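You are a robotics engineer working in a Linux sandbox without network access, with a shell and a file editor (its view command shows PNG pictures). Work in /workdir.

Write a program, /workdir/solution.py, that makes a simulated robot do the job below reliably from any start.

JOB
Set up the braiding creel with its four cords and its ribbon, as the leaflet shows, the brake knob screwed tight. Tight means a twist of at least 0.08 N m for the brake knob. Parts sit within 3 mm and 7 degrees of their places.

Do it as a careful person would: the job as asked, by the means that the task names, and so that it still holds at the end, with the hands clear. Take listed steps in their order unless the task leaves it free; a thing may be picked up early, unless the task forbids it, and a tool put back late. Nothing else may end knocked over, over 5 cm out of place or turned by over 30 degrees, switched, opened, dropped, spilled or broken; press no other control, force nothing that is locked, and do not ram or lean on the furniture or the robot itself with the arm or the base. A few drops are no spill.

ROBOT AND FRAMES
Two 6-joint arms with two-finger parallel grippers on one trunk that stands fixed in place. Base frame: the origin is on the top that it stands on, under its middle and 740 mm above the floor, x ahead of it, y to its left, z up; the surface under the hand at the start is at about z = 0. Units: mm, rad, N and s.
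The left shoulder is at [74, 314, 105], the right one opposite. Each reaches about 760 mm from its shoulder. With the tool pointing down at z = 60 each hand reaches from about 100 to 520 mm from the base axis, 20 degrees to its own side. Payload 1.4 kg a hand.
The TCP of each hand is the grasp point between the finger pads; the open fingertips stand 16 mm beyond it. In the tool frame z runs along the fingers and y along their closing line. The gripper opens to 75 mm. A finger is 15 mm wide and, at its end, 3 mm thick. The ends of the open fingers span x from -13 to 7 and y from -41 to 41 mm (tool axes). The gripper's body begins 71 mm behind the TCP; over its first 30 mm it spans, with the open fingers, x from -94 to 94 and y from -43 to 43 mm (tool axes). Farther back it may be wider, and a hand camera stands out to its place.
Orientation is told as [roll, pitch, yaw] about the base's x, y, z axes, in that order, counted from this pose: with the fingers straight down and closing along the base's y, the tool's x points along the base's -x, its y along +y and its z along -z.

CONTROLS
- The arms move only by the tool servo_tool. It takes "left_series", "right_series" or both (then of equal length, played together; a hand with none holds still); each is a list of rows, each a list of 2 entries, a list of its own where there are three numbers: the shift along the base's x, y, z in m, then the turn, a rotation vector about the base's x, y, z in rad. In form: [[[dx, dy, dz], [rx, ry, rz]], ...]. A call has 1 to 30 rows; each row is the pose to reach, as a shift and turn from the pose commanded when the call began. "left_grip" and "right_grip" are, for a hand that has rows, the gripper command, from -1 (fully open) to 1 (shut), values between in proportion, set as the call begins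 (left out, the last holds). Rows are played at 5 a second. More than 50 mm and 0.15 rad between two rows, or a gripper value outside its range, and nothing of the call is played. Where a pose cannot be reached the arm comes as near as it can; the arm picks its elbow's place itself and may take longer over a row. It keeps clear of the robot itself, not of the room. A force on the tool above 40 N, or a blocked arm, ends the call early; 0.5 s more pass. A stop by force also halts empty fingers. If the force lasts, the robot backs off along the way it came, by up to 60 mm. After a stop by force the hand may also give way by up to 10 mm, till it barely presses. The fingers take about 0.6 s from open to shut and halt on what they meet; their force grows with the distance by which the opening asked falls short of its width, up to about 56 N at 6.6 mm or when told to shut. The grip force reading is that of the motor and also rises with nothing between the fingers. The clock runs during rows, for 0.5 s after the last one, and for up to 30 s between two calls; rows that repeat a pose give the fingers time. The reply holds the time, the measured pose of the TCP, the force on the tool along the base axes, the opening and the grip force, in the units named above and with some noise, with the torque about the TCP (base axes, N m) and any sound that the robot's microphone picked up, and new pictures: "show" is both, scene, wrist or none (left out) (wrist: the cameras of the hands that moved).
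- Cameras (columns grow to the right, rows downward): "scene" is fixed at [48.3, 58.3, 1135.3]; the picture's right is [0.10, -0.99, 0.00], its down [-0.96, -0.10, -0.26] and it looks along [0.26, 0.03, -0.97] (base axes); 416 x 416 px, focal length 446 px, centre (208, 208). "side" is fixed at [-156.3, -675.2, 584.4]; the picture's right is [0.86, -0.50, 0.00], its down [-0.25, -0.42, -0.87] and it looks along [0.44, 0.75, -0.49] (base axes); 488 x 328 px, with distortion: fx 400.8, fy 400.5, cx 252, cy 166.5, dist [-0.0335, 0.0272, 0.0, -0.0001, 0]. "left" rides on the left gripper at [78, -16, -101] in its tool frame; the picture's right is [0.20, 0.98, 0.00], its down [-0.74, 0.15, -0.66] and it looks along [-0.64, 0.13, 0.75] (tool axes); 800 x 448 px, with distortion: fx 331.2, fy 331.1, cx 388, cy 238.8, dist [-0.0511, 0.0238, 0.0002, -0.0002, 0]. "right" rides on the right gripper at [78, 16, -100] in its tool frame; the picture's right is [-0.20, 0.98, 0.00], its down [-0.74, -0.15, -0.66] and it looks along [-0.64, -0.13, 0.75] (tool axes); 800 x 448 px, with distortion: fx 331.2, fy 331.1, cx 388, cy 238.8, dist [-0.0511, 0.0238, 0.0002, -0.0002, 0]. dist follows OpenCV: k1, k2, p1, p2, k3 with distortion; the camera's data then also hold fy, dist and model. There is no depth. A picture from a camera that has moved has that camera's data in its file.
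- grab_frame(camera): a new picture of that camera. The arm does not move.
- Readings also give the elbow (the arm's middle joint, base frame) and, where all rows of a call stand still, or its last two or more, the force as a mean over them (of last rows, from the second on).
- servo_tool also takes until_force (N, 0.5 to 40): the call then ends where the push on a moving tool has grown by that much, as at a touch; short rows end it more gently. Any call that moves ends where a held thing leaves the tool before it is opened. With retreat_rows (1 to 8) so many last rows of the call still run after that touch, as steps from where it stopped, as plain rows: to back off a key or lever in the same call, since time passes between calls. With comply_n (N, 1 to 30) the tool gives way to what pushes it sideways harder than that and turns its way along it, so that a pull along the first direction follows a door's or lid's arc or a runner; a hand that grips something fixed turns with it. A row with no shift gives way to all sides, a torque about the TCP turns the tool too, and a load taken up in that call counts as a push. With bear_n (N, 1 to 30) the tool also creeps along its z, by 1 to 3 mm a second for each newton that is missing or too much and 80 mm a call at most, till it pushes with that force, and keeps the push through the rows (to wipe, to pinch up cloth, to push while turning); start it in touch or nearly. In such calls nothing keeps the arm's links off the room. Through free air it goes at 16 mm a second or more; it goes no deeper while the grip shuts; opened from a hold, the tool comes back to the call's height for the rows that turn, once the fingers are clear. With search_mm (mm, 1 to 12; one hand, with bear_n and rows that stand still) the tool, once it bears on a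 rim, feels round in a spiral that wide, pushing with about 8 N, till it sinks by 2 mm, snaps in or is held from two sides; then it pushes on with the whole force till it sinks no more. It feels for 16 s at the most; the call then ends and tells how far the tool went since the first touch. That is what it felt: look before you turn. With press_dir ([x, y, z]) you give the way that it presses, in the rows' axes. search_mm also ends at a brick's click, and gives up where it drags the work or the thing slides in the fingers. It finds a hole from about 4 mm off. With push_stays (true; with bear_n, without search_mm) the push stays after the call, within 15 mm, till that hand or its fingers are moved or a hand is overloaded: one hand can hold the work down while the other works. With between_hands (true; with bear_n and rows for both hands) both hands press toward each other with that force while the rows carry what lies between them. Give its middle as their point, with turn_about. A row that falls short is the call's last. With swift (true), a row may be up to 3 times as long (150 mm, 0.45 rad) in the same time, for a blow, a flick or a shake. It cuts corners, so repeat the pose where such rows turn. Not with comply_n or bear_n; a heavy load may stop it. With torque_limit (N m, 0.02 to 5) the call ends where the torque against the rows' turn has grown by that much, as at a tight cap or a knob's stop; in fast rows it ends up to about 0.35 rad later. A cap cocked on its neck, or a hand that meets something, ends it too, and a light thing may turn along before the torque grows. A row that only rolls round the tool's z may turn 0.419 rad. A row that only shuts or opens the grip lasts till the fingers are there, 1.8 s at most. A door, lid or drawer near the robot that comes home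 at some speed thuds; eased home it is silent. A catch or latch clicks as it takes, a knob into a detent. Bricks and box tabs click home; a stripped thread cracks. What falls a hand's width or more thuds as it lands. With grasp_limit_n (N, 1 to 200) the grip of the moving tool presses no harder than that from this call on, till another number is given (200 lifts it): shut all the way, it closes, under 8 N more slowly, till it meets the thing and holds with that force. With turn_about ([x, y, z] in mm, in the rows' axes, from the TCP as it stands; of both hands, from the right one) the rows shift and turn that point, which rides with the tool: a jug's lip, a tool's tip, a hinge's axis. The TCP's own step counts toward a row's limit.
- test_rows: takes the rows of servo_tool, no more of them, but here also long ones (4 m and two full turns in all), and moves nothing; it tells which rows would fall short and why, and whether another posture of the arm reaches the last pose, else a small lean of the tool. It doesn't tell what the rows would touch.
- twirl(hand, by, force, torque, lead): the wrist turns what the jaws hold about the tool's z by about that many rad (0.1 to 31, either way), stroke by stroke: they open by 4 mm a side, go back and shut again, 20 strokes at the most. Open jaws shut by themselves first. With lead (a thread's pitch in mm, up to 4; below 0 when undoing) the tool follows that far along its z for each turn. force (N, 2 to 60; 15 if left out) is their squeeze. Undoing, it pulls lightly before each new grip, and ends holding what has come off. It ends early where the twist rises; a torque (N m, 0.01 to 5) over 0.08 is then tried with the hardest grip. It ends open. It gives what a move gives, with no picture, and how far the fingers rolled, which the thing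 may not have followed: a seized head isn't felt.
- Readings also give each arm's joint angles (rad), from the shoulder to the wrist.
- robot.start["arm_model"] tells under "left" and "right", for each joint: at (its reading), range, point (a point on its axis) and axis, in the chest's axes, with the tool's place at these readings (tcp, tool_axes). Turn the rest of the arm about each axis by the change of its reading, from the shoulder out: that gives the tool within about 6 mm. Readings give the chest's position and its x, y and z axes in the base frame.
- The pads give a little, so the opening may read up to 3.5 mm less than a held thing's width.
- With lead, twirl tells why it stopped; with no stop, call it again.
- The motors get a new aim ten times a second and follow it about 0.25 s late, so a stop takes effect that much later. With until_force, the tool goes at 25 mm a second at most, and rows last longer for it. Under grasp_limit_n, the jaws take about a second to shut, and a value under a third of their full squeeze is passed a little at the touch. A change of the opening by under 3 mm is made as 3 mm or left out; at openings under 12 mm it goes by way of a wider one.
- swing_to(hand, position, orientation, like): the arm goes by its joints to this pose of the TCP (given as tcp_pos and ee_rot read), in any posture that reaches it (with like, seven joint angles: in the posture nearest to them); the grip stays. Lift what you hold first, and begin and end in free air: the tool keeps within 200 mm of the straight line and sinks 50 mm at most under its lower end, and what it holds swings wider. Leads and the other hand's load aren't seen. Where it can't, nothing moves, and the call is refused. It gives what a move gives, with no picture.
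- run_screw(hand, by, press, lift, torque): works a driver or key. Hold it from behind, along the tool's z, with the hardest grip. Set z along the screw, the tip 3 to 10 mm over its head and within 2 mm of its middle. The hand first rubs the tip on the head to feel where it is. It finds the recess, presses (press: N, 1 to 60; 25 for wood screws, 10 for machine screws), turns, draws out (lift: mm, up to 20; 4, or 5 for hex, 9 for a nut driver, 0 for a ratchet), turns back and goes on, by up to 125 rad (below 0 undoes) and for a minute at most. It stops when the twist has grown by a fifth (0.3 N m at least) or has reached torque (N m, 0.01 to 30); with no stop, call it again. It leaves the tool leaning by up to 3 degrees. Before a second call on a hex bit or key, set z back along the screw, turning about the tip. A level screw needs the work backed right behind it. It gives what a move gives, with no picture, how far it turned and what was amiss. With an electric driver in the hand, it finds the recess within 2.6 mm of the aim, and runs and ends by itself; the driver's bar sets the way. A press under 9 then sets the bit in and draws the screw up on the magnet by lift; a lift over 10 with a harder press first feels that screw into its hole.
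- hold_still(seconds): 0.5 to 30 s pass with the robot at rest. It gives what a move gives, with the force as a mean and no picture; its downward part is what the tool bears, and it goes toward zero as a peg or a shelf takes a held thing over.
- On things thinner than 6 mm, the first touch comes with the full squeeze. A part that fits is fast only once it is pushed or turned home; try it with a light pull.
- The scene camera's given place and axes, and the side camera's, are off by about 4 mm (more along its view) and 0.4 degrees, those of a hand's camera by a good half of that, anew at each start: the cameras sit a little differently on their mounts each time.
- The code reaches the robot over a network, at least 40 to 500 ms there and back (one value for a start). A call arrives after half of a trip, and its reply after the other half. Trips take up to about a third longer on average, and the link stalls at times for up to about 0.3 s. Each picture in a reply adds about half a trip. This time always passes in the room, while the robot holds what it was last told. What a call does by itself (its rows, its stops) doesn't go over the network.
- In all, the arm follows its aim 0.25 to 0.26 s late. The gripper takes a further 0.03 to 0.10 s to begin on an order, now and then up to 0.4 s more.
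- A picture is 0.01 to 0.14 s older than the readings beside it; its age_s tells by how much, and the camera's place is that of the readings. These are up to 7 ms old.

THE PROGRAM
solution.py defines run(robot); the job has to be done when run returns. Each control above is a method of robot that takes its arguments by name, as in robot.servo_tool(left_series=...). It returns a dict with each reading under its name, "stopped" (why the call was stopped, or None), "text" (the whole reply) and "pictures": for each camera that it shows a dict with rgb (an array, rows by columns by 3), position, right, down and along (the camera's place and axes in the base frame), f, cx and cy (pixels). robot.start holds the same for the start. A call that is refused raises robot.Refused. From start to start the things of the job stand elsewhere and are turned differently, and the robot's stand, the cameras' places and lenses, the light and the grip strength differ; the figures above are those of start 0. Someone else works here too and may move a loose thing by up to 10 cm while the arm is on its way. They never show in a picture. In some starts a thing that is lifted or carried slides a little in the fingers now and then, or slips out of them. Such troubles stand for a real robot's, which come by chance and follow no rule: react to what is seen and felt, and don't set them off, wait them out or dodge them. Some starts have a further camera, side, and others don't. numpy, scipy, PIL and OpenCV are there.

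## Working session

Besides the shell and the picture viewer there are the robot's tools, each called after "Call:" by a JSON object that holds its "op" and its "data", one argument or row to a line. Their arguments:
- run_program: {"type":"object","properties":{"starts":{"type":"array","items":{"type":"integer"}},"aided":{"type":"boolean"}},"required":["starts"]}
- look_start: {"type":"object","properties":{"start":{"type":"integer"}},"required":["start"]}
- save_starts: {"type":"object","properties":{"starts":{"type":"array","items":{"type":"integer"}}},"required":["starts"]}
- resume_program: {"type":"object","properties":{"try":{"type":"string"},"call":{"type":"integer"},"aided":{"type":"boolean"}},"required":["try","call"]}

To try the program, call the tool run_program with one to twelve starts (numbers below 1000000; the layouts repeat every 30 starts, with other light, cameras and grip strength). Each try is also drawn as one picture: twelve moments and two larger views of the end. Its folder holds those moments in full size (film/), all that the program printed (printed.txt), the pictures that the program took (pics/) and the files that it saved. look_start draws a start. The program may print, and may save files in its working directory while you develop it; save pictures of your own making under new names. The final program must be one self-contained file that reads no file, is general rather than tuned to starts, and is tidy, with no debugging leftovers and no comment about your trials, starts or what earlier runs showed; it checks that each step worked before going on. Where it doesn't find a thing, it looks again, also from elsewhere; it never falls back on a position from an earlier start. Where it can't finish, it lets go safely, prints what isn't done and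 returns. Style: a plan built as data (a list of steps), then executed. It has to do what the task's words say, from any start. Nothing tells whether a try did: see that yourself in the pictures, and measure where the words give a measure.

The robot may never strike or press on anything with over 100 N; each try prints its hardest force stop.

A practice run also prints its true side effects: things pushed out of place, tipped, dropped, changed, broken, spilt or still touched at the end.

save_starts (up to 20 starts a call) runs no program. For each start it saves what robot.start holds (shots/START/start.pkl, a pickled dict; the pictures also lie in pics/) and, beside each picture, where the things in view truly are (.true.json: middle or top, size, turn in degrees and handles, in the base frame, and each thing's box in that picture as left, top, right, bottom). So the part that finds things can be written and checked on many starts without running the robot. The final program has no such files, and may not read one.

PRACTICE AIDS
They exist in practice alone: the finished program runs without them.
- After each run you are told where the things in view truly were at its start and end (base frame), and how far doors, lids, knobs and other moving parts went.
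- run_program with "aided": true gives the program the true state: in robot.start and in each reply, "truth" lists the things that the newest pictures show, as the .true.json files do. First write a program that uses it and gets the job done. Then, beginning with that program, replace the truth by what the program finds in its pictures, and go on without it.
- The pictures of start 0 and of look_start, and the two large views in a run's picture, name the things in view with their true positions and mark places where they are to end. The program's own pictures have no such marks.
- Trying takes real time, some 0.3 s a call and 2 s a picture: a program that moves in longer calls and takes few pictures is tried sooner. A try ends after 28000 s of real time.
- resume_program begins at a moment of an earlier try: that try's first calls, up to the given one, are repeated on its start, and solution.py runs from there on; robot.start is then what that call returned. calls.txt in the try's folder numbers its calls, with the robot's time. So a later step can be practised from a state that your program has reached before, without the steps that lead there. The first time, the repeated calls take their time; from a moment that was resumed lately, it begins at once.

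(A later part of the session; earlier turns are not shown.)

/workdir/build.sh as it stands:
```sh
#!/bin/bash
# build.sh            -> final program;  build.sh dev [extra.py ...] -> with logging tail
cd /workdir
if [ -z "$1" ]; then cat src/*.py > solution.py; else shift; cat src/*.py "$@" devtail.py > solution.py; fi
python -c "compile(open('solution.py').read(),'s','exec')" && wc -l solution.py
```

```bash
cd /workdir; cat src/h_plan.py
```

```text
# ---------------------------------------------------------------- choosing grasps and ways

HOVER = 35.0        # the hand looks at a part from this far above its grasp
CRUISE = 150.0      # an empty hand travels at least this high
TILTS = np.radians([0, 8, 16, 24, 32, 42, 52, 60, 68, 78, 88, 98, 110, 122, 134])
STRETCHED = 0.5     # at this angle the elbow is all but straight
INWARD = 1.4        # swung in by more than this, an arm may meet the trunk
LEANT_BACK = -0.85  # and so may one whose shoulder leans back farther than this
PEDESTAL = Shape().drum(48, 0, 170)
SPOTS = [(x, y) for y in (-160, -205, -115, 175, 235, 115) for x in (-65, -5, -125, 55)]


class Seat:
    """Where a part belongs: its foot first meets the mating piece at the height entry and ends at home."""

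    def __init__(self, kind, at, entry, home):
        self.kind, self.entry, self.home, self.T = kind, entry, home, pose((*at, home))

    def holds(self, part):
        """Whether the part sits here; the knob counts anywhere along its thread."""
        off, play = part.p - self.T[:3, 3], self.entry - self.home if self.kind is KNOB else 3
        return part.kind is self.kind and np.hypot(*off[:2]) < 4 and -3 < off[2] < play and part.axis[2] > 0.993


@dataclass
class Carry:
    """One arm takes a part and sets it at a pose; grasp is the part's pose in the tool frame."""
    arm: Arm
    part: Part
    grasp: np.ndarray
    width: float
    source: np.ndarray
    goal: np.ndarray
    cost: float
    manner: tuple
    seat: Seat = None

    @property
    def opening(self):
        return opening(self.width)


def opening(width):
    return min(width + 16, 75)


def spins(kind, T):
    """The poses that look the same as T; in the first the part's y lies level."""
    if kind is COMB:
        return [T, T @ pose(R=turn(np.pi * Z))]
    if abs(T[2, 2]) > 0.999:
        return [T @ pose(R=turn(a * Z)) for a in np.radians(np.arange(0, 360, 15))]
    angles = np.arange(0, 360, 15) if abs(T[2, 2]) > 0.8 else (0, 180, 20, -20, 160, 200)
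    both = [T, flipped(kind, T)] if kind.reversible and abs(T[2, 2]) < 0.5 else [T]
    return [T @ pose(R=turn((np.arctan2(T[2, 1], T[2, 0]) + a) * Z)) for T in both for a in np.radians(angles)]


def way_up(tool):
    """The direction nearest to up in which the open fingers pass a part between them."""
    return unit(Z - tool[2, 1] * tool[:3, 1])


def way_level(tool):
    """The level direction between the fingers."""
    return cross(way_up(tool), tool[:3, 1])


class Planner:
    """Weighs the ways of carrying one part while all else stays where it is."""

    def __init__(self, bench, arms, part):
        self.bench, self.arms, self.part, self.known = bench, arms, part, {}

    def awkwardness(self, arm, tool, width, rise):
        """What speaks against this tool pose, reached from rise above it: infinite where it can't be."""
        if tool[2, 2] > -0.15 or abs(tool[2, 1]) > 0.55:
            return np.inf
        points = apply(tool, hand_points(opening(width)))
        points = np.vstack([points + h * way_up(tool) for h in (0, 0.4 * rise, rise)])
        fast, loose = self.bench.room(points, self.part)
        own = clearance(points, [Body(PEDESTAL, pose(arm.pivots[0] * (1, 1, 0)))])
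        if fast < 0.5 or loose < 2 or own < 5 or (q := arm.solve(tool)) is None:
            return np.inf
        if q[0] > INWARD or (top := arm.solve(pose(rise * way_up(tool)) @ tool, q)) is None:
            return np.inf
        leeway = min(arm.leeway(q), arm.leeway(top), min(q[2], top[2]) - STRETCHED, INWARD - q[0])
        tips = self.bench.room(points[np.abs(points - tool[:3, 3]).max(axis=1) > 40], self.part)[0]
        gaze = (tool @ arm.mount)[2, 2]
        short = np.maximum([(4 - fast) / 4, (14 - min(loose, tips)) / 5, (25 - own) / 15, (0.2 - leeway) / 0.1,
                            (gaze + 0.35) / 0.17], 0)
        bends = np.array([np.arccos(-tool[2, 2]), q[4] - np.pi / 2, 0.45 * q[5], 2 * tool[2, 1]])
        return short @ short + bends @ bends

    def best_spin(self, arm, grasp, width, T, rise):
        """The least awkward of the poses that look the same as T, and its cost."""
        key = (arm, T.tobytes(), grasp.tobytes(), rise)
            heading, best = arm.heading(T[:3, 3]), (np.inf, None)

            def roll(spun):
                closing = spun[:3, :3] @ grasp[1, :3]
                return np.arccos(np.clip(closing[:2] @ (-np.sin(heading), np.cos(heading)), -1, 1))

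            if np.linalg.norm(T[:3, 3] - arm.pivots[1]) < 660:
                for spun in sorted(spins(self.part.kind, T), key=roll):
                    if roll(spun) > 2.3 or 0.2 * roll(spun) ** 2 > best[0]:
                        break
                    best = min(best, (self.awkwardness(arm, spun @ inverse(grasp), width, rise), spun),
                               key=lambda option: option[0])
            self.known[key] = best

    def grasp(self, pinch, tilt, T):
        """The part's pose in a hand that leans by tilt from its axis, the tips clear of what it rests on at T.

        None where the fingers would meet the part elsewhere.
        """
        key = (pinch, tilt, *T[2, 2:].round(2))
            x, z, width = pinch
            grasp = pose(PINCH) @ inverse(pose((x, 0, z), leaning(0, tilt)))
            tool = min((spun @ inverse(grasp) for spun in spins(self.part.kind, T)), key=lambda tool: tool[2, 2])
            tips = apply(tool, hand_points(opening(width))[:12])
            for back in np.arange(0, 4.6, 0.5):
                if self.bench.room(tips - back * tool[:3, 2], self.part)[0] > 1.7:
                    break
            grasp = pose(back * Z) @ grasp
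            free = hand_shape(width).distance(apply(grasp, self.part.shape.creases[:, :3])).min() > -0.6
            self.known[key] = grasp if free else None

    def carry(self, source, goal, seat=None, limit=np.inf):
        """The best way to take the part from source to goal in one grasp, or None."""
        best, kind, order = None, self.part.kind, 1 if source is self.part.T and not seat else -1
        ends = [(source, HOVER), (goal, max(seat.entry - seat.home + 14, HOVER) if seat else HOVER)]
        slants = np.arccos(np.clip([source[2, 2], goal[2, 2]], -1, 1))
        tilts = TILTS[TILTS < (np.pi if not seat else 0.15 if kind is KNOB else 0.6)]
        if seat and self.crowded(goal, 4):
            return None
        for tilt, (rank, pinch), sign, arm in product(sorted(tilts, key=lambda tilt: abs(tilt - slants.mean())),
                                                      enumerate(kind.pinches), (1, -1), self.arms):
            manner, poses = (arm, kind, pinch, sign * tilt), [None, None]
            costs = np.r_[(tilt - slants) ** 2, 0.5 * (sign < 0) + 0.5 * rank]
            if costs.max() > 1.7 or (sign < 0 and (seat or tilt == 0)):
                continue
            costs[2] += 0.7 * max(self.bench.setbacks[manner] - 1, 0)
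            if costs.sum() >= limit or (grasp := self.grasp(pinch, sign * tilt, source)) is None:
                continue
            for end in (0, 1)[::order]:
                if costs.sum() < limit:
                    costs[end], poses[end] = self.best_spin(arm, grasp, pinch[2], *ends[end])
            if costs.sum() < limit:
                limit = costs.sum()
                best = Carry(arm, self.part, grasp, pinch[2], *poses, limit, manner, seat)
        return best

    def crowded(self, T, need):
        """Whether the part, at T, would be nearer than that to something loose."""
        return self.bench.room(apply(T, self.part.shape.creases[::4, :3]), self.part)[1] < need

    def rests(self):
        """Poses in which the part could be put down flat on the board."""
        kind, poses = self.part.kind, []
        for spot in np.array(SPOTS):
            poses.append(pose((*spot, BOARD_TOP)))
            if self.part.axis[2] < 0.9:
                poses += [lying(kind, spot, a) for a in np.radians(np.arange(0, 360, 30))]
        around = np.vstack([kind.shape.creases[::6, :3] + 4 * way for way in (X, Y, Z, -X, -Y, -Z)])
        return [T for T in poses if (ground(apply(T, around)[:, :2]) == BOARD_TOP).all() and not self.crowded(T, 28)]

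    def relay(self, goals, seat, limit):
        """The first of the best two carries that take the part to one of the goals, or None."""
        best = None
        for tried, T in enumerate(self.rests()):
            if best and limit < 3 + 0.08 * tried:
                break
            first = self.carry(self.part.T, T, None, limit - 1.5)
            for goal in goals if first else []:
                spent = first.cost + 1.5 + np.linalg.norm([self.part.p, goal[:3, 3]] - T[:3, 3], axis=1).sum() / 400
                if second := self.carry(T, goal, seat, limit - spent):
                    limit = spent + second.cost
                    best = replace(first, cost=limit)
        return best

    def aside(self, wanted):
        """The best carry that puts the part down well away from the wanted places, or None."""
        best = None
        for T in self.rests():
            if np.linalg.norm(T[:3, 3] - wanted, axis=1).min() > 150:
                best = self.carry(self.part.T, T, None, best.cost - 0.3 if best else 12) or best
        return best


def plan_next(bench, arms, seats):
    """The next carry toward filling one of these seats, which take parts of one kind and are listed by preference."""
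    planners = [Planner(bench, arms, part) for part in bench.loose(seats[0].kind)]
    best, limit = None, 14
    standing = [planner for planner in planners if planner.part.axis[2] > 0.993 or planner.part.kind is COMB]
    for (rank, seat), planner in product(enumerate(seats), standing):
        if carry := planner.carry(planner.part.T, seat.T, seat, limit - 2 * rank):
            best, limit = carry, carry.cost + 2 * rank
    for planner in planners if limit > 4 else []:
        if carry := planner.relay([seats[0].T], seats[0], min(limit - 1, 25) if best else 25):
            best, limit = carry, carry.cost + 1
    for planner in planners:
        if limit > 10 and planner.part.axis[2] < 0.9:       # it may be better turned before it is stood up
            if carry := planner.relay([T for T in planner.rests() if T[2, 2] > 0.9], None, limit - 4 if best else 35):
                best, limit = carry, carry.cost + 4
    if best:
        return best
    wanted = np.array([seats[0].T[:3, 3]] + [planner.part.middle for planner in planners])
    for part in sorted(bench.loose(), key=lambda part: part.distance(wanted).min()):
        if part.kind is not COMB and part.distance(wanted).min() < 110:
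            if carry := Planner(bench, arms, part).aside(wanted):
                return carry
    raise Trouble(f"no way to bring a {seats[0].kind.name} to its place")


def plan_way(bench, arm, goal, width):
    """Joint angles from here to the goal's, the shoulder lifting the hand as far as need be."""
    points = hand_points(width)
    if arm.held:
        points = np.vstack([points, apply(arm.grasp, arm.held.shape.creases[::6, :3])])

    def room(q):
        fast, loose = bench.room(apply(arm.tool_at(q), points), arm.held)
        return min(fast + 4, loose)

    def lifted(q, height):
        lift = max(height - arm.tool_at(q)[2, 3], 0) / abs(300 * arm.levers(q)[1])
        return q - np.eye(6)[1] * min(lift, max(q[1] - LEANT_BACK, 0))

    ends, best = [arm.q, goal], (-np.inf, None)
    spare = [min(room(q), 22) for q in ends]
    lowest = min(arm.tool_at(q)[2, 3] for q in ends) if arm.held else CRUISE
    for extra in range(0, 200, 25):
        tops = [lifted(q, lowest + extra) for q in ends]
        path, least = [], np.inf
        for a, b, need in ((ends[0], tops[0], spare[0] - 1), (*tops, 20), (tops[1], goal, spare[1] - 1)):
            count = int(np.ceil(max(stride(arm.tool_at(a), arm.tool_at(b)) / 25, np.abs(a - b).max() / 0.1)))
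            leg = list(np.linspace(a, b, count + 1)[1:])
            least = min([least] + [room(q) - need for q in leg])
            path += leg
        if least >= 0:
            return path
        best = max(best, (least - 0.01 * extra, path), key=lambda option: option[0])
    if best[0] < -12:
        raise Trouble(f"the {arm.side} arm has no clear way")
    return best[1]


def plan_vantages(bench, arms, view, target, count):
    """Postures, clear above all parts, from which a hand's camera sees the target well and from different sides."""
    spots, options = target + np.array(list(product((-35, 0, 35), (-35, 0, 35), (0, 30)))), []
    reaches = ((-0.8, 2.1), (-0.4, 1.87), (-0.05, 1.65), (0.25, 1.4), (0.5, 1.07), (0.7, 0.75))
    for arm, turned_by, reach, roll in product(arms, np.linspace(-0.6, 0.6, 7), reaches, np.linspace(-1.2, 1.2, 7)):
        q = arm.posture(np.clip(-arm.axes[0, 2] * arm.heading(target) + turned_by, -1.2, 1.5), *reach, roll)
        view.T = arm.tool_at(q) @ arm.mount
        view.riders = [(hand_shape(round(arm.width)), inverse(arm.mount))]
        points = apply(arm.tool_at(q), hand_points(round(arm.width)))
        if np.linalg.norm(view.p - target) < 480 and points[:, 2].min() > 115 and min(bench.room(points)) > 25:
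            seen = view.sees(spots, bench.bodies) & view.inside(view.project(spots), 25)
            options.append((seen.mean() ** 2 / np.linalg.norm(view.p - target), unit(view.p - target), arm, q))
    chosen = []
    while options and len(chosen) < count:
        chosen.append(max(options, key=lambda o: o[0] * min([0.45] + [np.linalg.norm(o[1] - c[1]) for c in chosen])))
    return [option[2:] for option in chosen]
```

```bash
cd /workdir; cat src/i_work.py; cat xc.py devtail.py
```

```text
# ---------------------------------------------------------------- handling parts

PARKED = (1.2, -0.4, 1.8, 0)
OUTLOOKS = {
    "left": [(0, -0.8, 2.05, 0), (0.4, -0.8, 2.05, -1), (0, -0.4, 1.8, 0.5), (-0.5, -0.1, 1.55, 0),
             (0.2, -0.1, 1.55, -0.7), (0.15, 0.2, 1.3, 0)],
    "right": [(-0.4, -0.4, 1.8, 0), (-0.5, -0.8, 2.05, 0.6), (-0.8, -0.8, 2.05, 0), (-0.8, -0.1, 1.55, 0),
              (-0.4, 0.2, 1.3, 0), (0, -0.3, 1.7, 0)]}
SQUEEZE, TWIST_SQUEEZE = 28, 22
THREAD_START, PITCH, STROKE, TIGHT = 110, 1.25, 1.7, 0.14
FEELERS = [(0, 0), (0, 0), (2.4, 0), (-2.4, 0), (0, 2), (0, -2), (0, 0), (3, 2), (-3, -2), (3, -2), (-3, 2),
           (5, 0), (-5, 0)]       # offsets between the fingers and along their closing line
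DIP = [(-4, 0.12, 10), (-4, 0.12, 0), (3.5, 0.12, 0), (3, 0, -9)]      # the comb's shift, tilt and height at its slot
NOOKS = np.array([(x, y, 20.0) for y in (40, 270, -190, -420) for x in (125, -110)])


class Worker:
    def __init__(self, robot, seats):
        self.robot, self.bench = robot, Bench(robot.start["pictures"]["scene"], seats)
        self.arms = [Arm(robot, side, self.bench.stand) for side in ("left", "right")]
        self.carry, self.first_grasp, self.last_view, self.tried = None, None, None, set()

    # ---- getting about

    def swing(self, arm, q, width=None):
        for other in self.arms:
            if other is not arm and other.tool[2, 3] < 400 and abs(other.q[0] + PARKED[0]) > 0.1:
                self.park(other)
        arm.follow(plan_way(self.bench, arm, q, round(max(width or 0, arm.width))) or [q], width=width)

    def park(self, arm):
        q = arm.posture(*PARKED)
        if np.abs(q - arm.q).max() > 0.1:
            arm.follow(plan_way(self.bench, arm, q, round(arm.width)))

    def travel(self, arm, T, width=None):
        q = arm.solve(T, margin=0.02)
        if q is None:
            raise Trouble(f"the {arm.side} arm cannot reach there")
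        self.swing(arm, q, width)

    def close_in(self, arm, goal, tolerance):
        """Corrects the tool's place until it is that near to the goal."""
        for _ in range(3):
            if np.linalg.norm(gap(arm.tool, goal)[:3] * (1, 1, 0.6)) > tolerance:
                arm.go(goal)

    def rise(self, arm, height):
        if path := arm.reachable(arm.line(pose(height * way_up(arm.tool)) @ arm.tool, 8)):
            arm.follow(path, free=False)

    def settle(self):
        """After a stop the rows of both arms count from wherever these came to rest."""
        for arm in self.arms if any(arm.stopped for arm in self.arms) else []:
            with suppress(self.robot.Refused):
                arm.settle_aim()

    def wake(self):
        """Lifts both hands clear of the parts before anything is known about these."""
        for arm in self.arms:
            with suppress(Trouble):
                arm.follow([arm.q - 0.15 * np.eye(6)[1]], free=False)
        self.free_hands()

    # ---- finding the parts

    def peer(self, target, count):
        """Close views of a place."""
        views = []
        for arm, q in plan_vantages(self.bench, self.arms, self.last_view, target, count):
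            self.swing(arm, q)
            views.append(self.bench.look(arm))
        return views

    def outlook(self):
        """Views of the whole table."""
        views = []
        for arm in self.arms:
            for posture in OUTLOOKS[arm.side]:
                self.swing(arm, arm.posture(*posture), 75)
                views.append(self.bench.look(arm))
            self.park(arm)
        self.last_view = copy(views[-1])
        views.append(self.bench.overview(self.robot.grab_frame(camera="scene")["pictures"]["scene"]))
        return [view for view in views if view.placed]

    def strays(self, views):
        """The parts that were fitted but that these views do not show in their places."""
        marks = {part: sum(view.support([part], self.bench.bodies) for view in views)
                 for part in self.bench.parts if part.seat}
        return [part for part, (borne, count) in marks.items() if borne < 0.35 * count - 5]

    def gather(self, views, area):
        """Looks in these views for the parts still missing; a doubtful or fallen one is looked at from near."""
        bench, search = self.bench, Search(views, self.bench.bodies)
        for first_pass, kind in product((True, False), KINDS):
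            likely = [seat.T for seat in bench.empty(bench.seats) if seat.kind is kind and seat in self.tried]
            likely += [COMB_STORE] * (kind is COMB)
            doubts = 0
            for lead in search.leads(kind, bench.missing(kind) + 7, area, likely) if bench.missing(kind) else []:
                credit = search.credit(lead)
                plain = credit > 0.56 and lead.flat and lead.axis[2] > 0.99
                if not bench.missing(kind) or credit < 0.28 or doubts > 3 or (first_pass and not plain):
                    continue
                if not plain:
                    near = Search(self.peer(lead.middle, 3), bench.bodies)
                    around = lead.middle[:2, None] + (-50, 50)
                    leads = near.leads(kind, 5, around, [lead.T] * lead.flat) if near.views else []
                    if not leads or near.credit(leads[0]) < 0.45:
                        doubts += 1
                        continue
                    lead = leads[0]
                bench.parts.append(lead)
                search.explain(lead)

    def survey(self):
        """Finds all parts that are not in their places, if need be by going over the table bit by bit."""
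        bench, views = self.bench, self.outlook()
        bench.parts = [part for part in bench.parts if part.seat]
        bench.follow_base(views)
        strays = self.strays(views)
        bench.parts = [part for part in bench.parts if part not in strays]
        bench.find_leaflet(views[1::2])
        self.gather(views, TABLE)
        for nook in NOOKS:
            if any(map(bench.missing, KINDS)):
                self.gather(self.peer(nook, 3) + views[-1:], nook[:2, None] + (-125, 125))

    def inspect(self):
        """A last look at the whole creel."""
        if self.strays(self.peer(np.array([0, 0, 70.0]), 3)):
            raise Trouble("a part has left its place")

    # ---- taking and putting down

    def take(self, carry):
        """Shuts the fingers on the part."""
        arm, part, bench = carry.arm, carry.part, self.bench
        part.T, self.carry = carry.source, carry
        firm = firmness((5, 5, 1), (0.003, 0.003, 0.05)) if part.flat else firmness(2.5, 0.06)

        def grasping(height=0.0):
            tool = part.T @ inverse(carry.grasp)
            return pose(height * way_up(tool)) @ tool

        def sight():
            view, guess = bench.look(arm), part.T
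            share = bench.relocate(part, view, carry.source, [(0, firm, CLOSE[3:]), (0.03, firm, CLOSE)])
            if share < 0.42 or apart(part.kind, part.T, guess) > 9:
                raise Trouble(f"the {part.kind.name} is not where it was")

        self.travel(arm, grasping(HOVER), carry.opening)
        sight()
        self.close_in(arm, grasping(HOVER), 2.5)
        arm.go(grasping(4), step=8)
        sight()
        arm.go(grasping())
        self.close_in(arm, grasping(), 1.2)
        arm.grip(0, grasp_limit_n=SQUEEZE)
        if all(abs(arm.width - width + 1) > 4 for _, _, width in part.kind.pinches):
            raise Trouble(f"the fingers did not close on the {part.kind.name}")
        arm.held, carry.width = part, arm.width + 1
        arm.grasp = self.first_grasp = inverse(arm.tool) @ part.T
        self.regard(arm)
        self.first_grasp = arm.grasp

    def check_hold(self, arm):
        if abs(arm.width - self.carry.width + 1) > 4:
            raise Trouble(f"the {self.carry.part.kind.name} has left the fingers")

    def regard(self, arm):
        """Looks at how the part lies in the fingers, in which it may slide."""
        view, part = self.bench.look(arm), arm.held
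        self.check_hold(arm)
        guess, tool, stood = part.T, view.T @ inverse(arm.mount), self.carry.source[2, 2] > 0.999
        firm = firmness((0.6, 0.6, 3), 0.004) if stood else firmness(2, 0.04)
        ways = [(0, firm, CLOSE[3:]), (0.03, firm, CLOSE), (0.12, firmness(4, 0.12), CLOSE)]
        if self.bench.relocate(part, view, tool @ self.first_grasp, ways) < 0.3:
            part.T = guess
        if stood:       # its distance from the camera is vague, but it can only have slid downward
            level, ray = way_level(tool), unit(part.middle - view.p)
            off = level @ (apply(tool, PINCH) - apply(part.T @ inverse(self.first_grasp), PINCH))
            part.T = pose(ray * np.clip(off * (ray @ level) / ((ray @ level) ** 2 + 0.06), -4, 4)) @ part.T
        arm.grasp = inverse(tool) @ part.T

    @staticmethod
    def holding(arm, T, foot):
        """The tool pose that holds the part over T with its foot at that height."""
        return raised(T, foot - T[2, 3]) @ inverse(arm.grasp)

    @staticmethod
    def foot(arm):
        return (arm.tool @ arm.grasp)[2, 3]

    def let_go(self, arm):
        part = arm.held
        arm.grip(self.carry.opening)
        arm.held = None
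        self.rise(arm, HOVER)
        return part, self.bench.look(arm)

    def set_down(self, arm, T):
        self.rise(arm, 24)
        self.travel(arm, self.holding(arm, T, T[2, 3] + 20))
        self.regard(arm)
        arm.go(self.holding(arm, T, T[2, 3] - 2), step=4, free=False)
        arm.held.T, arm.held.flat = T, True
        part, view = self.let_go(arm)
        if self.bench.locate(part, view, RESTING) < 0.42:
            raise Trouble(f"the {part.kind.name} did not stay where it was put")

    # ---- fitting parts into their places

    def dip(self, arm, T, seat):
        """Dips one end of the comb into its slot, draws it against the slot's end and lowers the other."""
        end = -1 if arm.grasp[2, 0] > 0 else 1
        for shift, tilt, height in DIP:
            tilted = T @ pose(end * shift * X, turn(end * tilt * Y))
            arm.go(self.holding(arm, tilted, seat.entry + height), step=3, free=False)

    def enter(self, arm, T, seat, depth):
        """Lowers the part that far into its seat; where it lands on the rim, it is lifted and tried a little aside."""
        self.tried.add(seat)
        self.rise(arm, 24)
        self.travel(arm, self.holding(arm, T, seat.entry + 14))
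        self.regard(arm)
        arm.go(self.holding(arm, T, seat.entry + 9), step=4)
        for feeler in FEELERS:
            aimed = pose(feeler[0] * way_level(arm.tool) + feeler[1] * cross(Z, way_level(arm.tool))) @ T
            arm.go(self.holding(arm, aimed, seat.entry + 6), step=4)
            self.regard(arm)
            if seat.kind is COMB:
                self.dip(arm, aimed, seat)
            else:
                for height in (4, 2):
                    arm.go(self.holding(arm, aimed, seat.entry + height), step=4)
                arm.go(self.holding(arm, aimed, seat.entry - depth - 3), step=3, free=False)
            held = arm.tool @ arm.grasp
            if held[2, 3] < seat.entry - depth:
                arm.grasp = inverse(arm.tool) @ pose((*T[:2, 3], held[2, 3]), held[:3, :3])
                return
            self.rise(arm, 10)
        raise Trouble(f"the {seat.kind.name} does not go in")

    def confirm(self, part, view, seat):
        """Checks by the picture that the part has come to rest in its seat."""
        for views in (lambda: [view], lambda: self.peer(seat.T[:3, 3], 2)):
            part.T, seen = self.carry.goal, views()
            fit([(v, part) for v in seen], {part: firmness((1, 1, 3), 0.01)}, self.bench.bodies, CLOSE)
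            if max(v.share(part, self.bench.bodies) for v in seen) > 0.42 and seat.holds(part):
                part.T, part.seat = self.carry.goal, seat
                return
        raise Trouble(f"the {part.kind.name} does not sit in its place")

    def press_home(self, arm, T, seat):
        """Pushes a spindle down until it sinks no more: let go any higher, it would rebound out of its hole."""
        for depth in (5, 8):
            before = self.foot(arm)
            arm.go(self.holding(arm, T, seat.home - depth), step=3, free=False)
            if self.foot(arm) > before - 0.7:
                break
        if self.foot(arm) > seat.home + 2.8:
            raise Trouble(f"the {seat.kind.name} binds in its hole")

    def insert(self, arm, T, seat):
        self.enter(arm, T, seat, 6)
        for foot in np.linspace(seat.entry - 9, seat.home - 1.5, int(np.ceil((seat.entry - seat.home) / 14)) + 1)[1:]:
            arm.go(self.holding(arm, T, foot), step=4, free=False)
            if self.foot(arm) > foot + 7:       # it binds in the fingers, and slides home by itself once let go
                arm.go(arm.tool, free=False)
                break
        if seat.kind is SPINDLE:
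            self.press_home(arm, T, seat)
        arm.held.T = T
        self.confirm(*self.let_go(arm), seat)

    def sweep(self, arm, T, end, pitch=0.0, **options):
        """Turns the tool toward that angle about the knob, which stands at T; returns where it then stands."""
        start = gap(arm.tool, T @ inverse(arm.grasp))[5]
        angles = np.linspace(start, end, int(abs(end - start) / 0.125) + 2)[1:]
        poses = [T @ pose(pitch * (a - start) / (2 * np.pi) * Z, turn(a * Z)) @ inverse(arm.grasp) for a in angles]
        arm.trace(poses, least=0.3, free=False, **options)
        return raised(T, pitch * (gap(arm.tool, T @ inverse(arm.grasp))[5] - start) / (2 * np.pi))

    def screw(self, arm, T, seat):
        """Turns the knob down its stud until it stops; it is tight when a fresh grip meets that stop at once."""
        knob, started = arm.held, seat.holds(arm.held)
        if not started:
            self.enter(arm, T, seat, seat.entry - THREAD_START - 1.6)
        knob.T, arm.held = knob.T if started else raised(T, THREAD_START - seat.home), None
        try:
            for stroke in range(18):
                knob.T = self.sweep(arm, knob.T, -STROKE, PITCH * (knob.p[2] > seat.home), torque_limit=TIGHT)
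                arm.grip(self.carry.opening)
                if stroke % 3 == 0:
                    self.bench.look(arm)
                self.sweep(arm, knob.T, STROKE)
                arm.grip(0, grasp_limit_n=TWIST_SQUEEZE)
                self.check_hold(arm)
            raise Trouble("the knob does not get tight")
        except Stop as stop:
            if "torque" not in str(stop):
                raise
        arm.grip(self.carry.opening)
        self.rise(arm, HOVER)
        self.settle()
        self.confirm(knob, self.bench.look(arm), seat)
        if stroke or not started:
            knob.seat = None

    def fill(self, seats):
        """Fills all these seats, by way of other places where one grasp will not do."""
        for _ in range(4 * len(seats) + 1):
            for seat, part in product(seats, self.bench.loose()):
                if seat.holds(part) and part.kind is not KNOB:
                    part.seat = seat
            if not self.bench.empty(seats):
                return
            if not self.bench.loose(seats[0].kind):
                raise Trouble(f"no {seats[0].kind.name} is to be seen")
            carry = plan_next(self.bench, self.arms, self.bench.empty(seats))
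            self.bench.setbacks[carry.manner] += 1
            self.take(carry)
            if not carry.seat:
                self.set_down(carry.arm, carry.goal)
            elif carry.part.kind is KNOB:
                self.screw(carry.arm, carry.goal, carry.seat)
            else:
                self.insert(carry.arm, carry.goal, carry.seat)
            self.bench.setbacks[carry.manner] -= 1
        raise Trouble("the parts do not get to their places")

    # ---- after trouble

    def put_back(self, arm):
        if arm.held:
            arm.grip(0)
            self.check_hold(arm)
            self.set_down(arm, self.carry.source)

    def back_off(self, arm):
        arm.held = None
        if self.carry and arm is self.carry.arm and arm.tool[2, 3] < CRUISE:
            arm.grip(max(self.carry.opening, arm.width))
            self.rise(arm, 50)

    def free_hands(self):
        """Puts back what is still held, opens the fingers and goes clear."""
        for step, arm in product((self.put_back, self.back_off, self.park), self.arms):
            self.settle()
            with suppress(Trouble, self.robot.Refused):
                step(arm)


# ---------------------------------------------------------------- the job

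ATTEMPTS = 12
PLAN = [
    ("the ribbon bobbin on the post", [Seat(RIBBON, POST, 113, 73)]),
    ("the brake disc on the post", [Seat(DISC, POST, 113, 91)]),
    ("the brake knob screwed tight", [Seat(KNOB, POST, 113, 102.3)]),
    ("the four spindles in their holes", [Seat(SPINDLE, at, PLATE_TOP, 17) for at in HOLES]),
    ("the four cord bobbins on the spindles", [Seat(BOBBIN, at, 101, 43) for at in HOLES]),
    ("the comb in its slot", [Seat(COMB, SLOT, RAIL_TOP, 33)]),
]


def run(robot):
    worker = Worker(robot, [seat for _, seats in PLAN for seat in seats])
    worker.wake()
    for _ in range(ATTEMPTS):
        try:
            worker.survey()
            if worker.bench.loose() or any(map(worker.bench.missing, KINDS)):
                for _, seats in PLAN:
                    worker.fill(seats)
                worker.inspect()
            break
        except (Trouble, robot.Refused) as trouble:
            print(f"Looking again: {trouble}")
        finally:
            worker.free_hands()
    left = [name for name, seats in PLAN if worker.bench.empty(seats)]
    print("Not done: " + "; ".join(left) if left else "The creel is set up.")

HT={'spindle':84,'comb':54,'cord bobbin':50,'ribbon bobbin':18,'brake disc':11,'brake knob':21}
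TK={'creel spindle':SPINDLE,'guide comb':COMB,'cord bobbin':BOBBIN,'ribbon bobbin':RIBBON,'brake disc':DISC,'brake knob':KNOB}
K3=np.repeat([1,1e3],3)
def truth_parts(robot,T=None):
    t=[t for t in robot.start['truth'] if t['name']=='creel base'][0]; S=inverse(pose([*t['centre'][:2],0],turn(np.radians(t['yaw'])*Z))); out=[]
    for t in T or robot.start['truth']:
        if t['name'] in TK:
            k=TK[t['name']]; p=Part(k,S@pose(t['centre'],turn(np.radians(t['yaw'])*Z))@pose(-HT[k.name]/2*Z)); p.t=t; out.append(p)
    return out
def showc(c):
    f=lambda T:np.degrees(c.arm.solve(T@inverse(c.grasp),margin=-1)[5]).round()
    return '%s %s t%d p%d r%d/%d c%.1f %s>%s%s'%(c.part.kind.name,c.arm.side[0].upper(),np.degrees(np.arctan2(-c.grasp[0,2],-c.grasp[2,2])).round(),c.width,f(c.source),f(c.goal),c.cost,c.source[:3,3].round().astype(int),c.goal[:3,3].round().astype(int),' seat' if c.seat else '')
def instrument(robot):
    global plan_next
    n=lambda:'#%d'%(len(robot.log)-1)
    def tr(part):
        if not robot.truth: return ''
        c=[p for p in truth_parts(robot,robot.truth) if p.kind is part.kind]
        if not c: return ''
        p=min(c,key=lambda p:np.linalg.norm(p.middle-part.middle)); return 'err %s tilt %s/%.0f'%((apply(part.T,HT[part.kind.name]/2*Z)-apply(p.T,HT[p.kind.name]/2*Z)).round(1),p.t['tilt'],np.degrees(np.arccos(np.clip(part.axis[2],-1,1))))
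    p0=Arm.picture
    def picture(s):
        v=p0(s); v.T0=v.T; v.n=len(robot.log)-1; return v
    Arm.picture=picture
    l0=Bench.look
    def look(s,arm):
        v=l0(s,arm); P(' look',arm.side[0],n(),'' if v.placed else 'UNPLACED',(gap(v.T,v.T0)*K3).round(1),'%.0f/%d'%tuple(v.support(s.fixtures,s.bodies)),('held %.0f/%d '%tuple(v.support([arm.held],s.bodies))+str(arm.held.p.round(1))+tr(arm.held)) if arm.held else ''); return v
    Bench.look=look
    c0=Bench.locate
    def locate(s,part,*a,**k):
        T=part.T; r=c0(s,part,*a,**k); P('  locate',part.kind.name,'%.2f'%r,(gap(part.T,T)*K3).round(1),part.p.round(1),tr(part)); return r
    Bench.locate=locate
    def state(arm,t):
        r=arm.reply; h=arm.side; P('    ',n(),t,'F',r[h+'_contact_force'],'M',r[h+'_moment'],'w',r[h+'_width'],r[h+'_finger_force'],'' if not arm.held else (arm.tool@arm.grasp)[:3,3].round(1))
    g0=Arm.trace
    def trace(s,Ts,*a,**k):
        try: g0(s,Ts,*a,**k)
        finally: state(s,'%s %s'%('slide' if k.get('press') else 'miss',(gap(s.tool,Ts[-1])*K3).round(1)))
    Arm.trace=trace
    e0=Worker.enter
    def enter(s,arm,T,seat,depth):
        a=len(robot.log)
        try: e0(s,arm,T,seat,depth)
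        finally: P('=== entered',n(),seat.kind.name,'calls',len(robot.log)-a,'inject',getattr(s.carry,'inj',np.zeros(3)).round(1))
    Worker.enter=enter
    rg0=Worker.regard
    rng=np.random.default_rng(int(robot.start['left_tcp_pos'][0]*10))
    def regard(s,arm):
        rg0(s,arm); arm.held.T=arm.tool@arm.grasp; P('  regard',arm.held.p.round(1),tr(arm.held))
        if INJECT and s.carry.seat and np.hypot(*(arm.held.p[:2]-s.carry.seat.T[:2,3]))<12 and s.carry.part.kind is not KNOB:
            if not hasattr(s.carry,'inj'): s.carry.inj=rng.choice([-1,1])*rng.uniform(1.8,3.5)*way_level(arm.tool)+rng.uniform(-1.2,1.2)*arm.tool[:3,1]
            arm.grasp=inverse(arm.tool)@pose(s.carry.inj)@arm.tool@arm.grasp
    Worker.regard=regard
    r0=Arm.grip
    def grip(s,*a,**k): r0(s,*a,**k); state(s,'grip')
    Arm.grip=grip
    n0=plan_next
    def plan_next(*a):
        t=_time.process_time(); c=n0(*a); P('=====',n(),showc(c),'%.0fs'%(_time.process_time()-t)); return c
    s0=Worker.survey
    def survey(s,*a):
        t=_time.process_time(); s0(s,*a); P('===== survey',n(),'%.0fs'%(_time.process_time()-t),'leaflet',s.bench.leaflet.p.round())
        for p in s.bench.loose(): P('   found',p.kind.name,p.p.round(1),p.flat,tr(p))
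    Worker.survey=survey
    st0=Worker.strays
    def strays(s,views):
        P('  seated',' '.join('%s %.0f/%d'%(p.kind.name[-6:],*sum(v.support([p],s.bench.bodies) for v in views)) for p in s.bench.parts if p.seat)); return st0(s,views)
    Worker.strays=strays
    le0=Search.leads
    def leads(s,kind,*a,**k):
        r=le0(s,kind,*a,**k); P('  leads',kind.name,len(s.views),' '.join('%.2f%s t%.0f'%(s.credit(p),p.middle.round().astype(int),np.degrees(np.arccos(np.clip(p.axis[2],-1,1)))) for p in r[:kind.count+2])); return r
    Search.leads=leads
    t0=Trouble.__init__
    def tinit(s,*a): t0(s,*a); P('===== TROUBLE',n(),*a)
    Trouble.__init__=tinit
    return state
def main(robot):
    instrument(robot); _run(robot)
ATTEMPTS=5; INJECT=False


import pickle, traceback, time as _time
np.set_printoptions(precision=3, suppress=True, linewidth=200)
_LOG = open('dev.txt', 'w') if 'OFFLINE' not in globals() else None
def P(*a):
    if _LOG is None: print(*a)
    else: print(*a, file=_LOG, flush=True)
def _slim(r):
    if not isinstance(r, dict): return r
    r = dict(r)
    if 'pictures' in r: r['pictures'] = {k: {a: b for a, b in p.items() if a != 'rgb'} for k, p in r['pictures'].items()}
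    return r
class Proxy:
    def __init__(s, robot):
        s.r = robot; s.start = robot.start; s.Refused = robot.Refused; s.log = [('start', {}, _slim(robot.start))]; s.truth = robot.start.get('truth')
    def __getattr__(s, name):
        def call(**kw):
            try: rep = getattr(s.r, name)(**kw)
            except s.Refused as e:
                s.log.append((name, kw, str(e))); P('REFUSED', name, e); raise
            s.log.append((name, kw, _slim(rep)))
            if rep.get('truth'): s.truth = rep['truth']
            extra = [l for l in rep.get('text', '').split('\n') if not l.startswith(('left_', 'right_', 'chest', 'time', 'left joints', 'right joints'))]
            if name != 'grab_frame' and (extra or rep.get('stopped')): P('  #%d %s:' % (len(s.log) - 1, name), ' | '.join(extra)[:400], rep.get('stopped'))
            return rep
        return call
_run = globals().get('run')
def run(robot):
    px = Proxy(robot); t = _time.process_time()
    try: (globals().get('main') or _run)(px)
    except Exception:
        P(traceback.format_exc()); print(traceback.format_exc()[-600:])
    finally:
        P('cpu %.0f s, %d calls' % (_time.process_time() - t, len(px.log) - 1))
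        if _LOG is not None: pickle.dump(px.log, open('log.pkl', 'wb'))
```

```bash
cd /workdir; tar czf bak/src_034.tgz src; ./build.sh dev xc.py
```

```text
1911 solution.py
```

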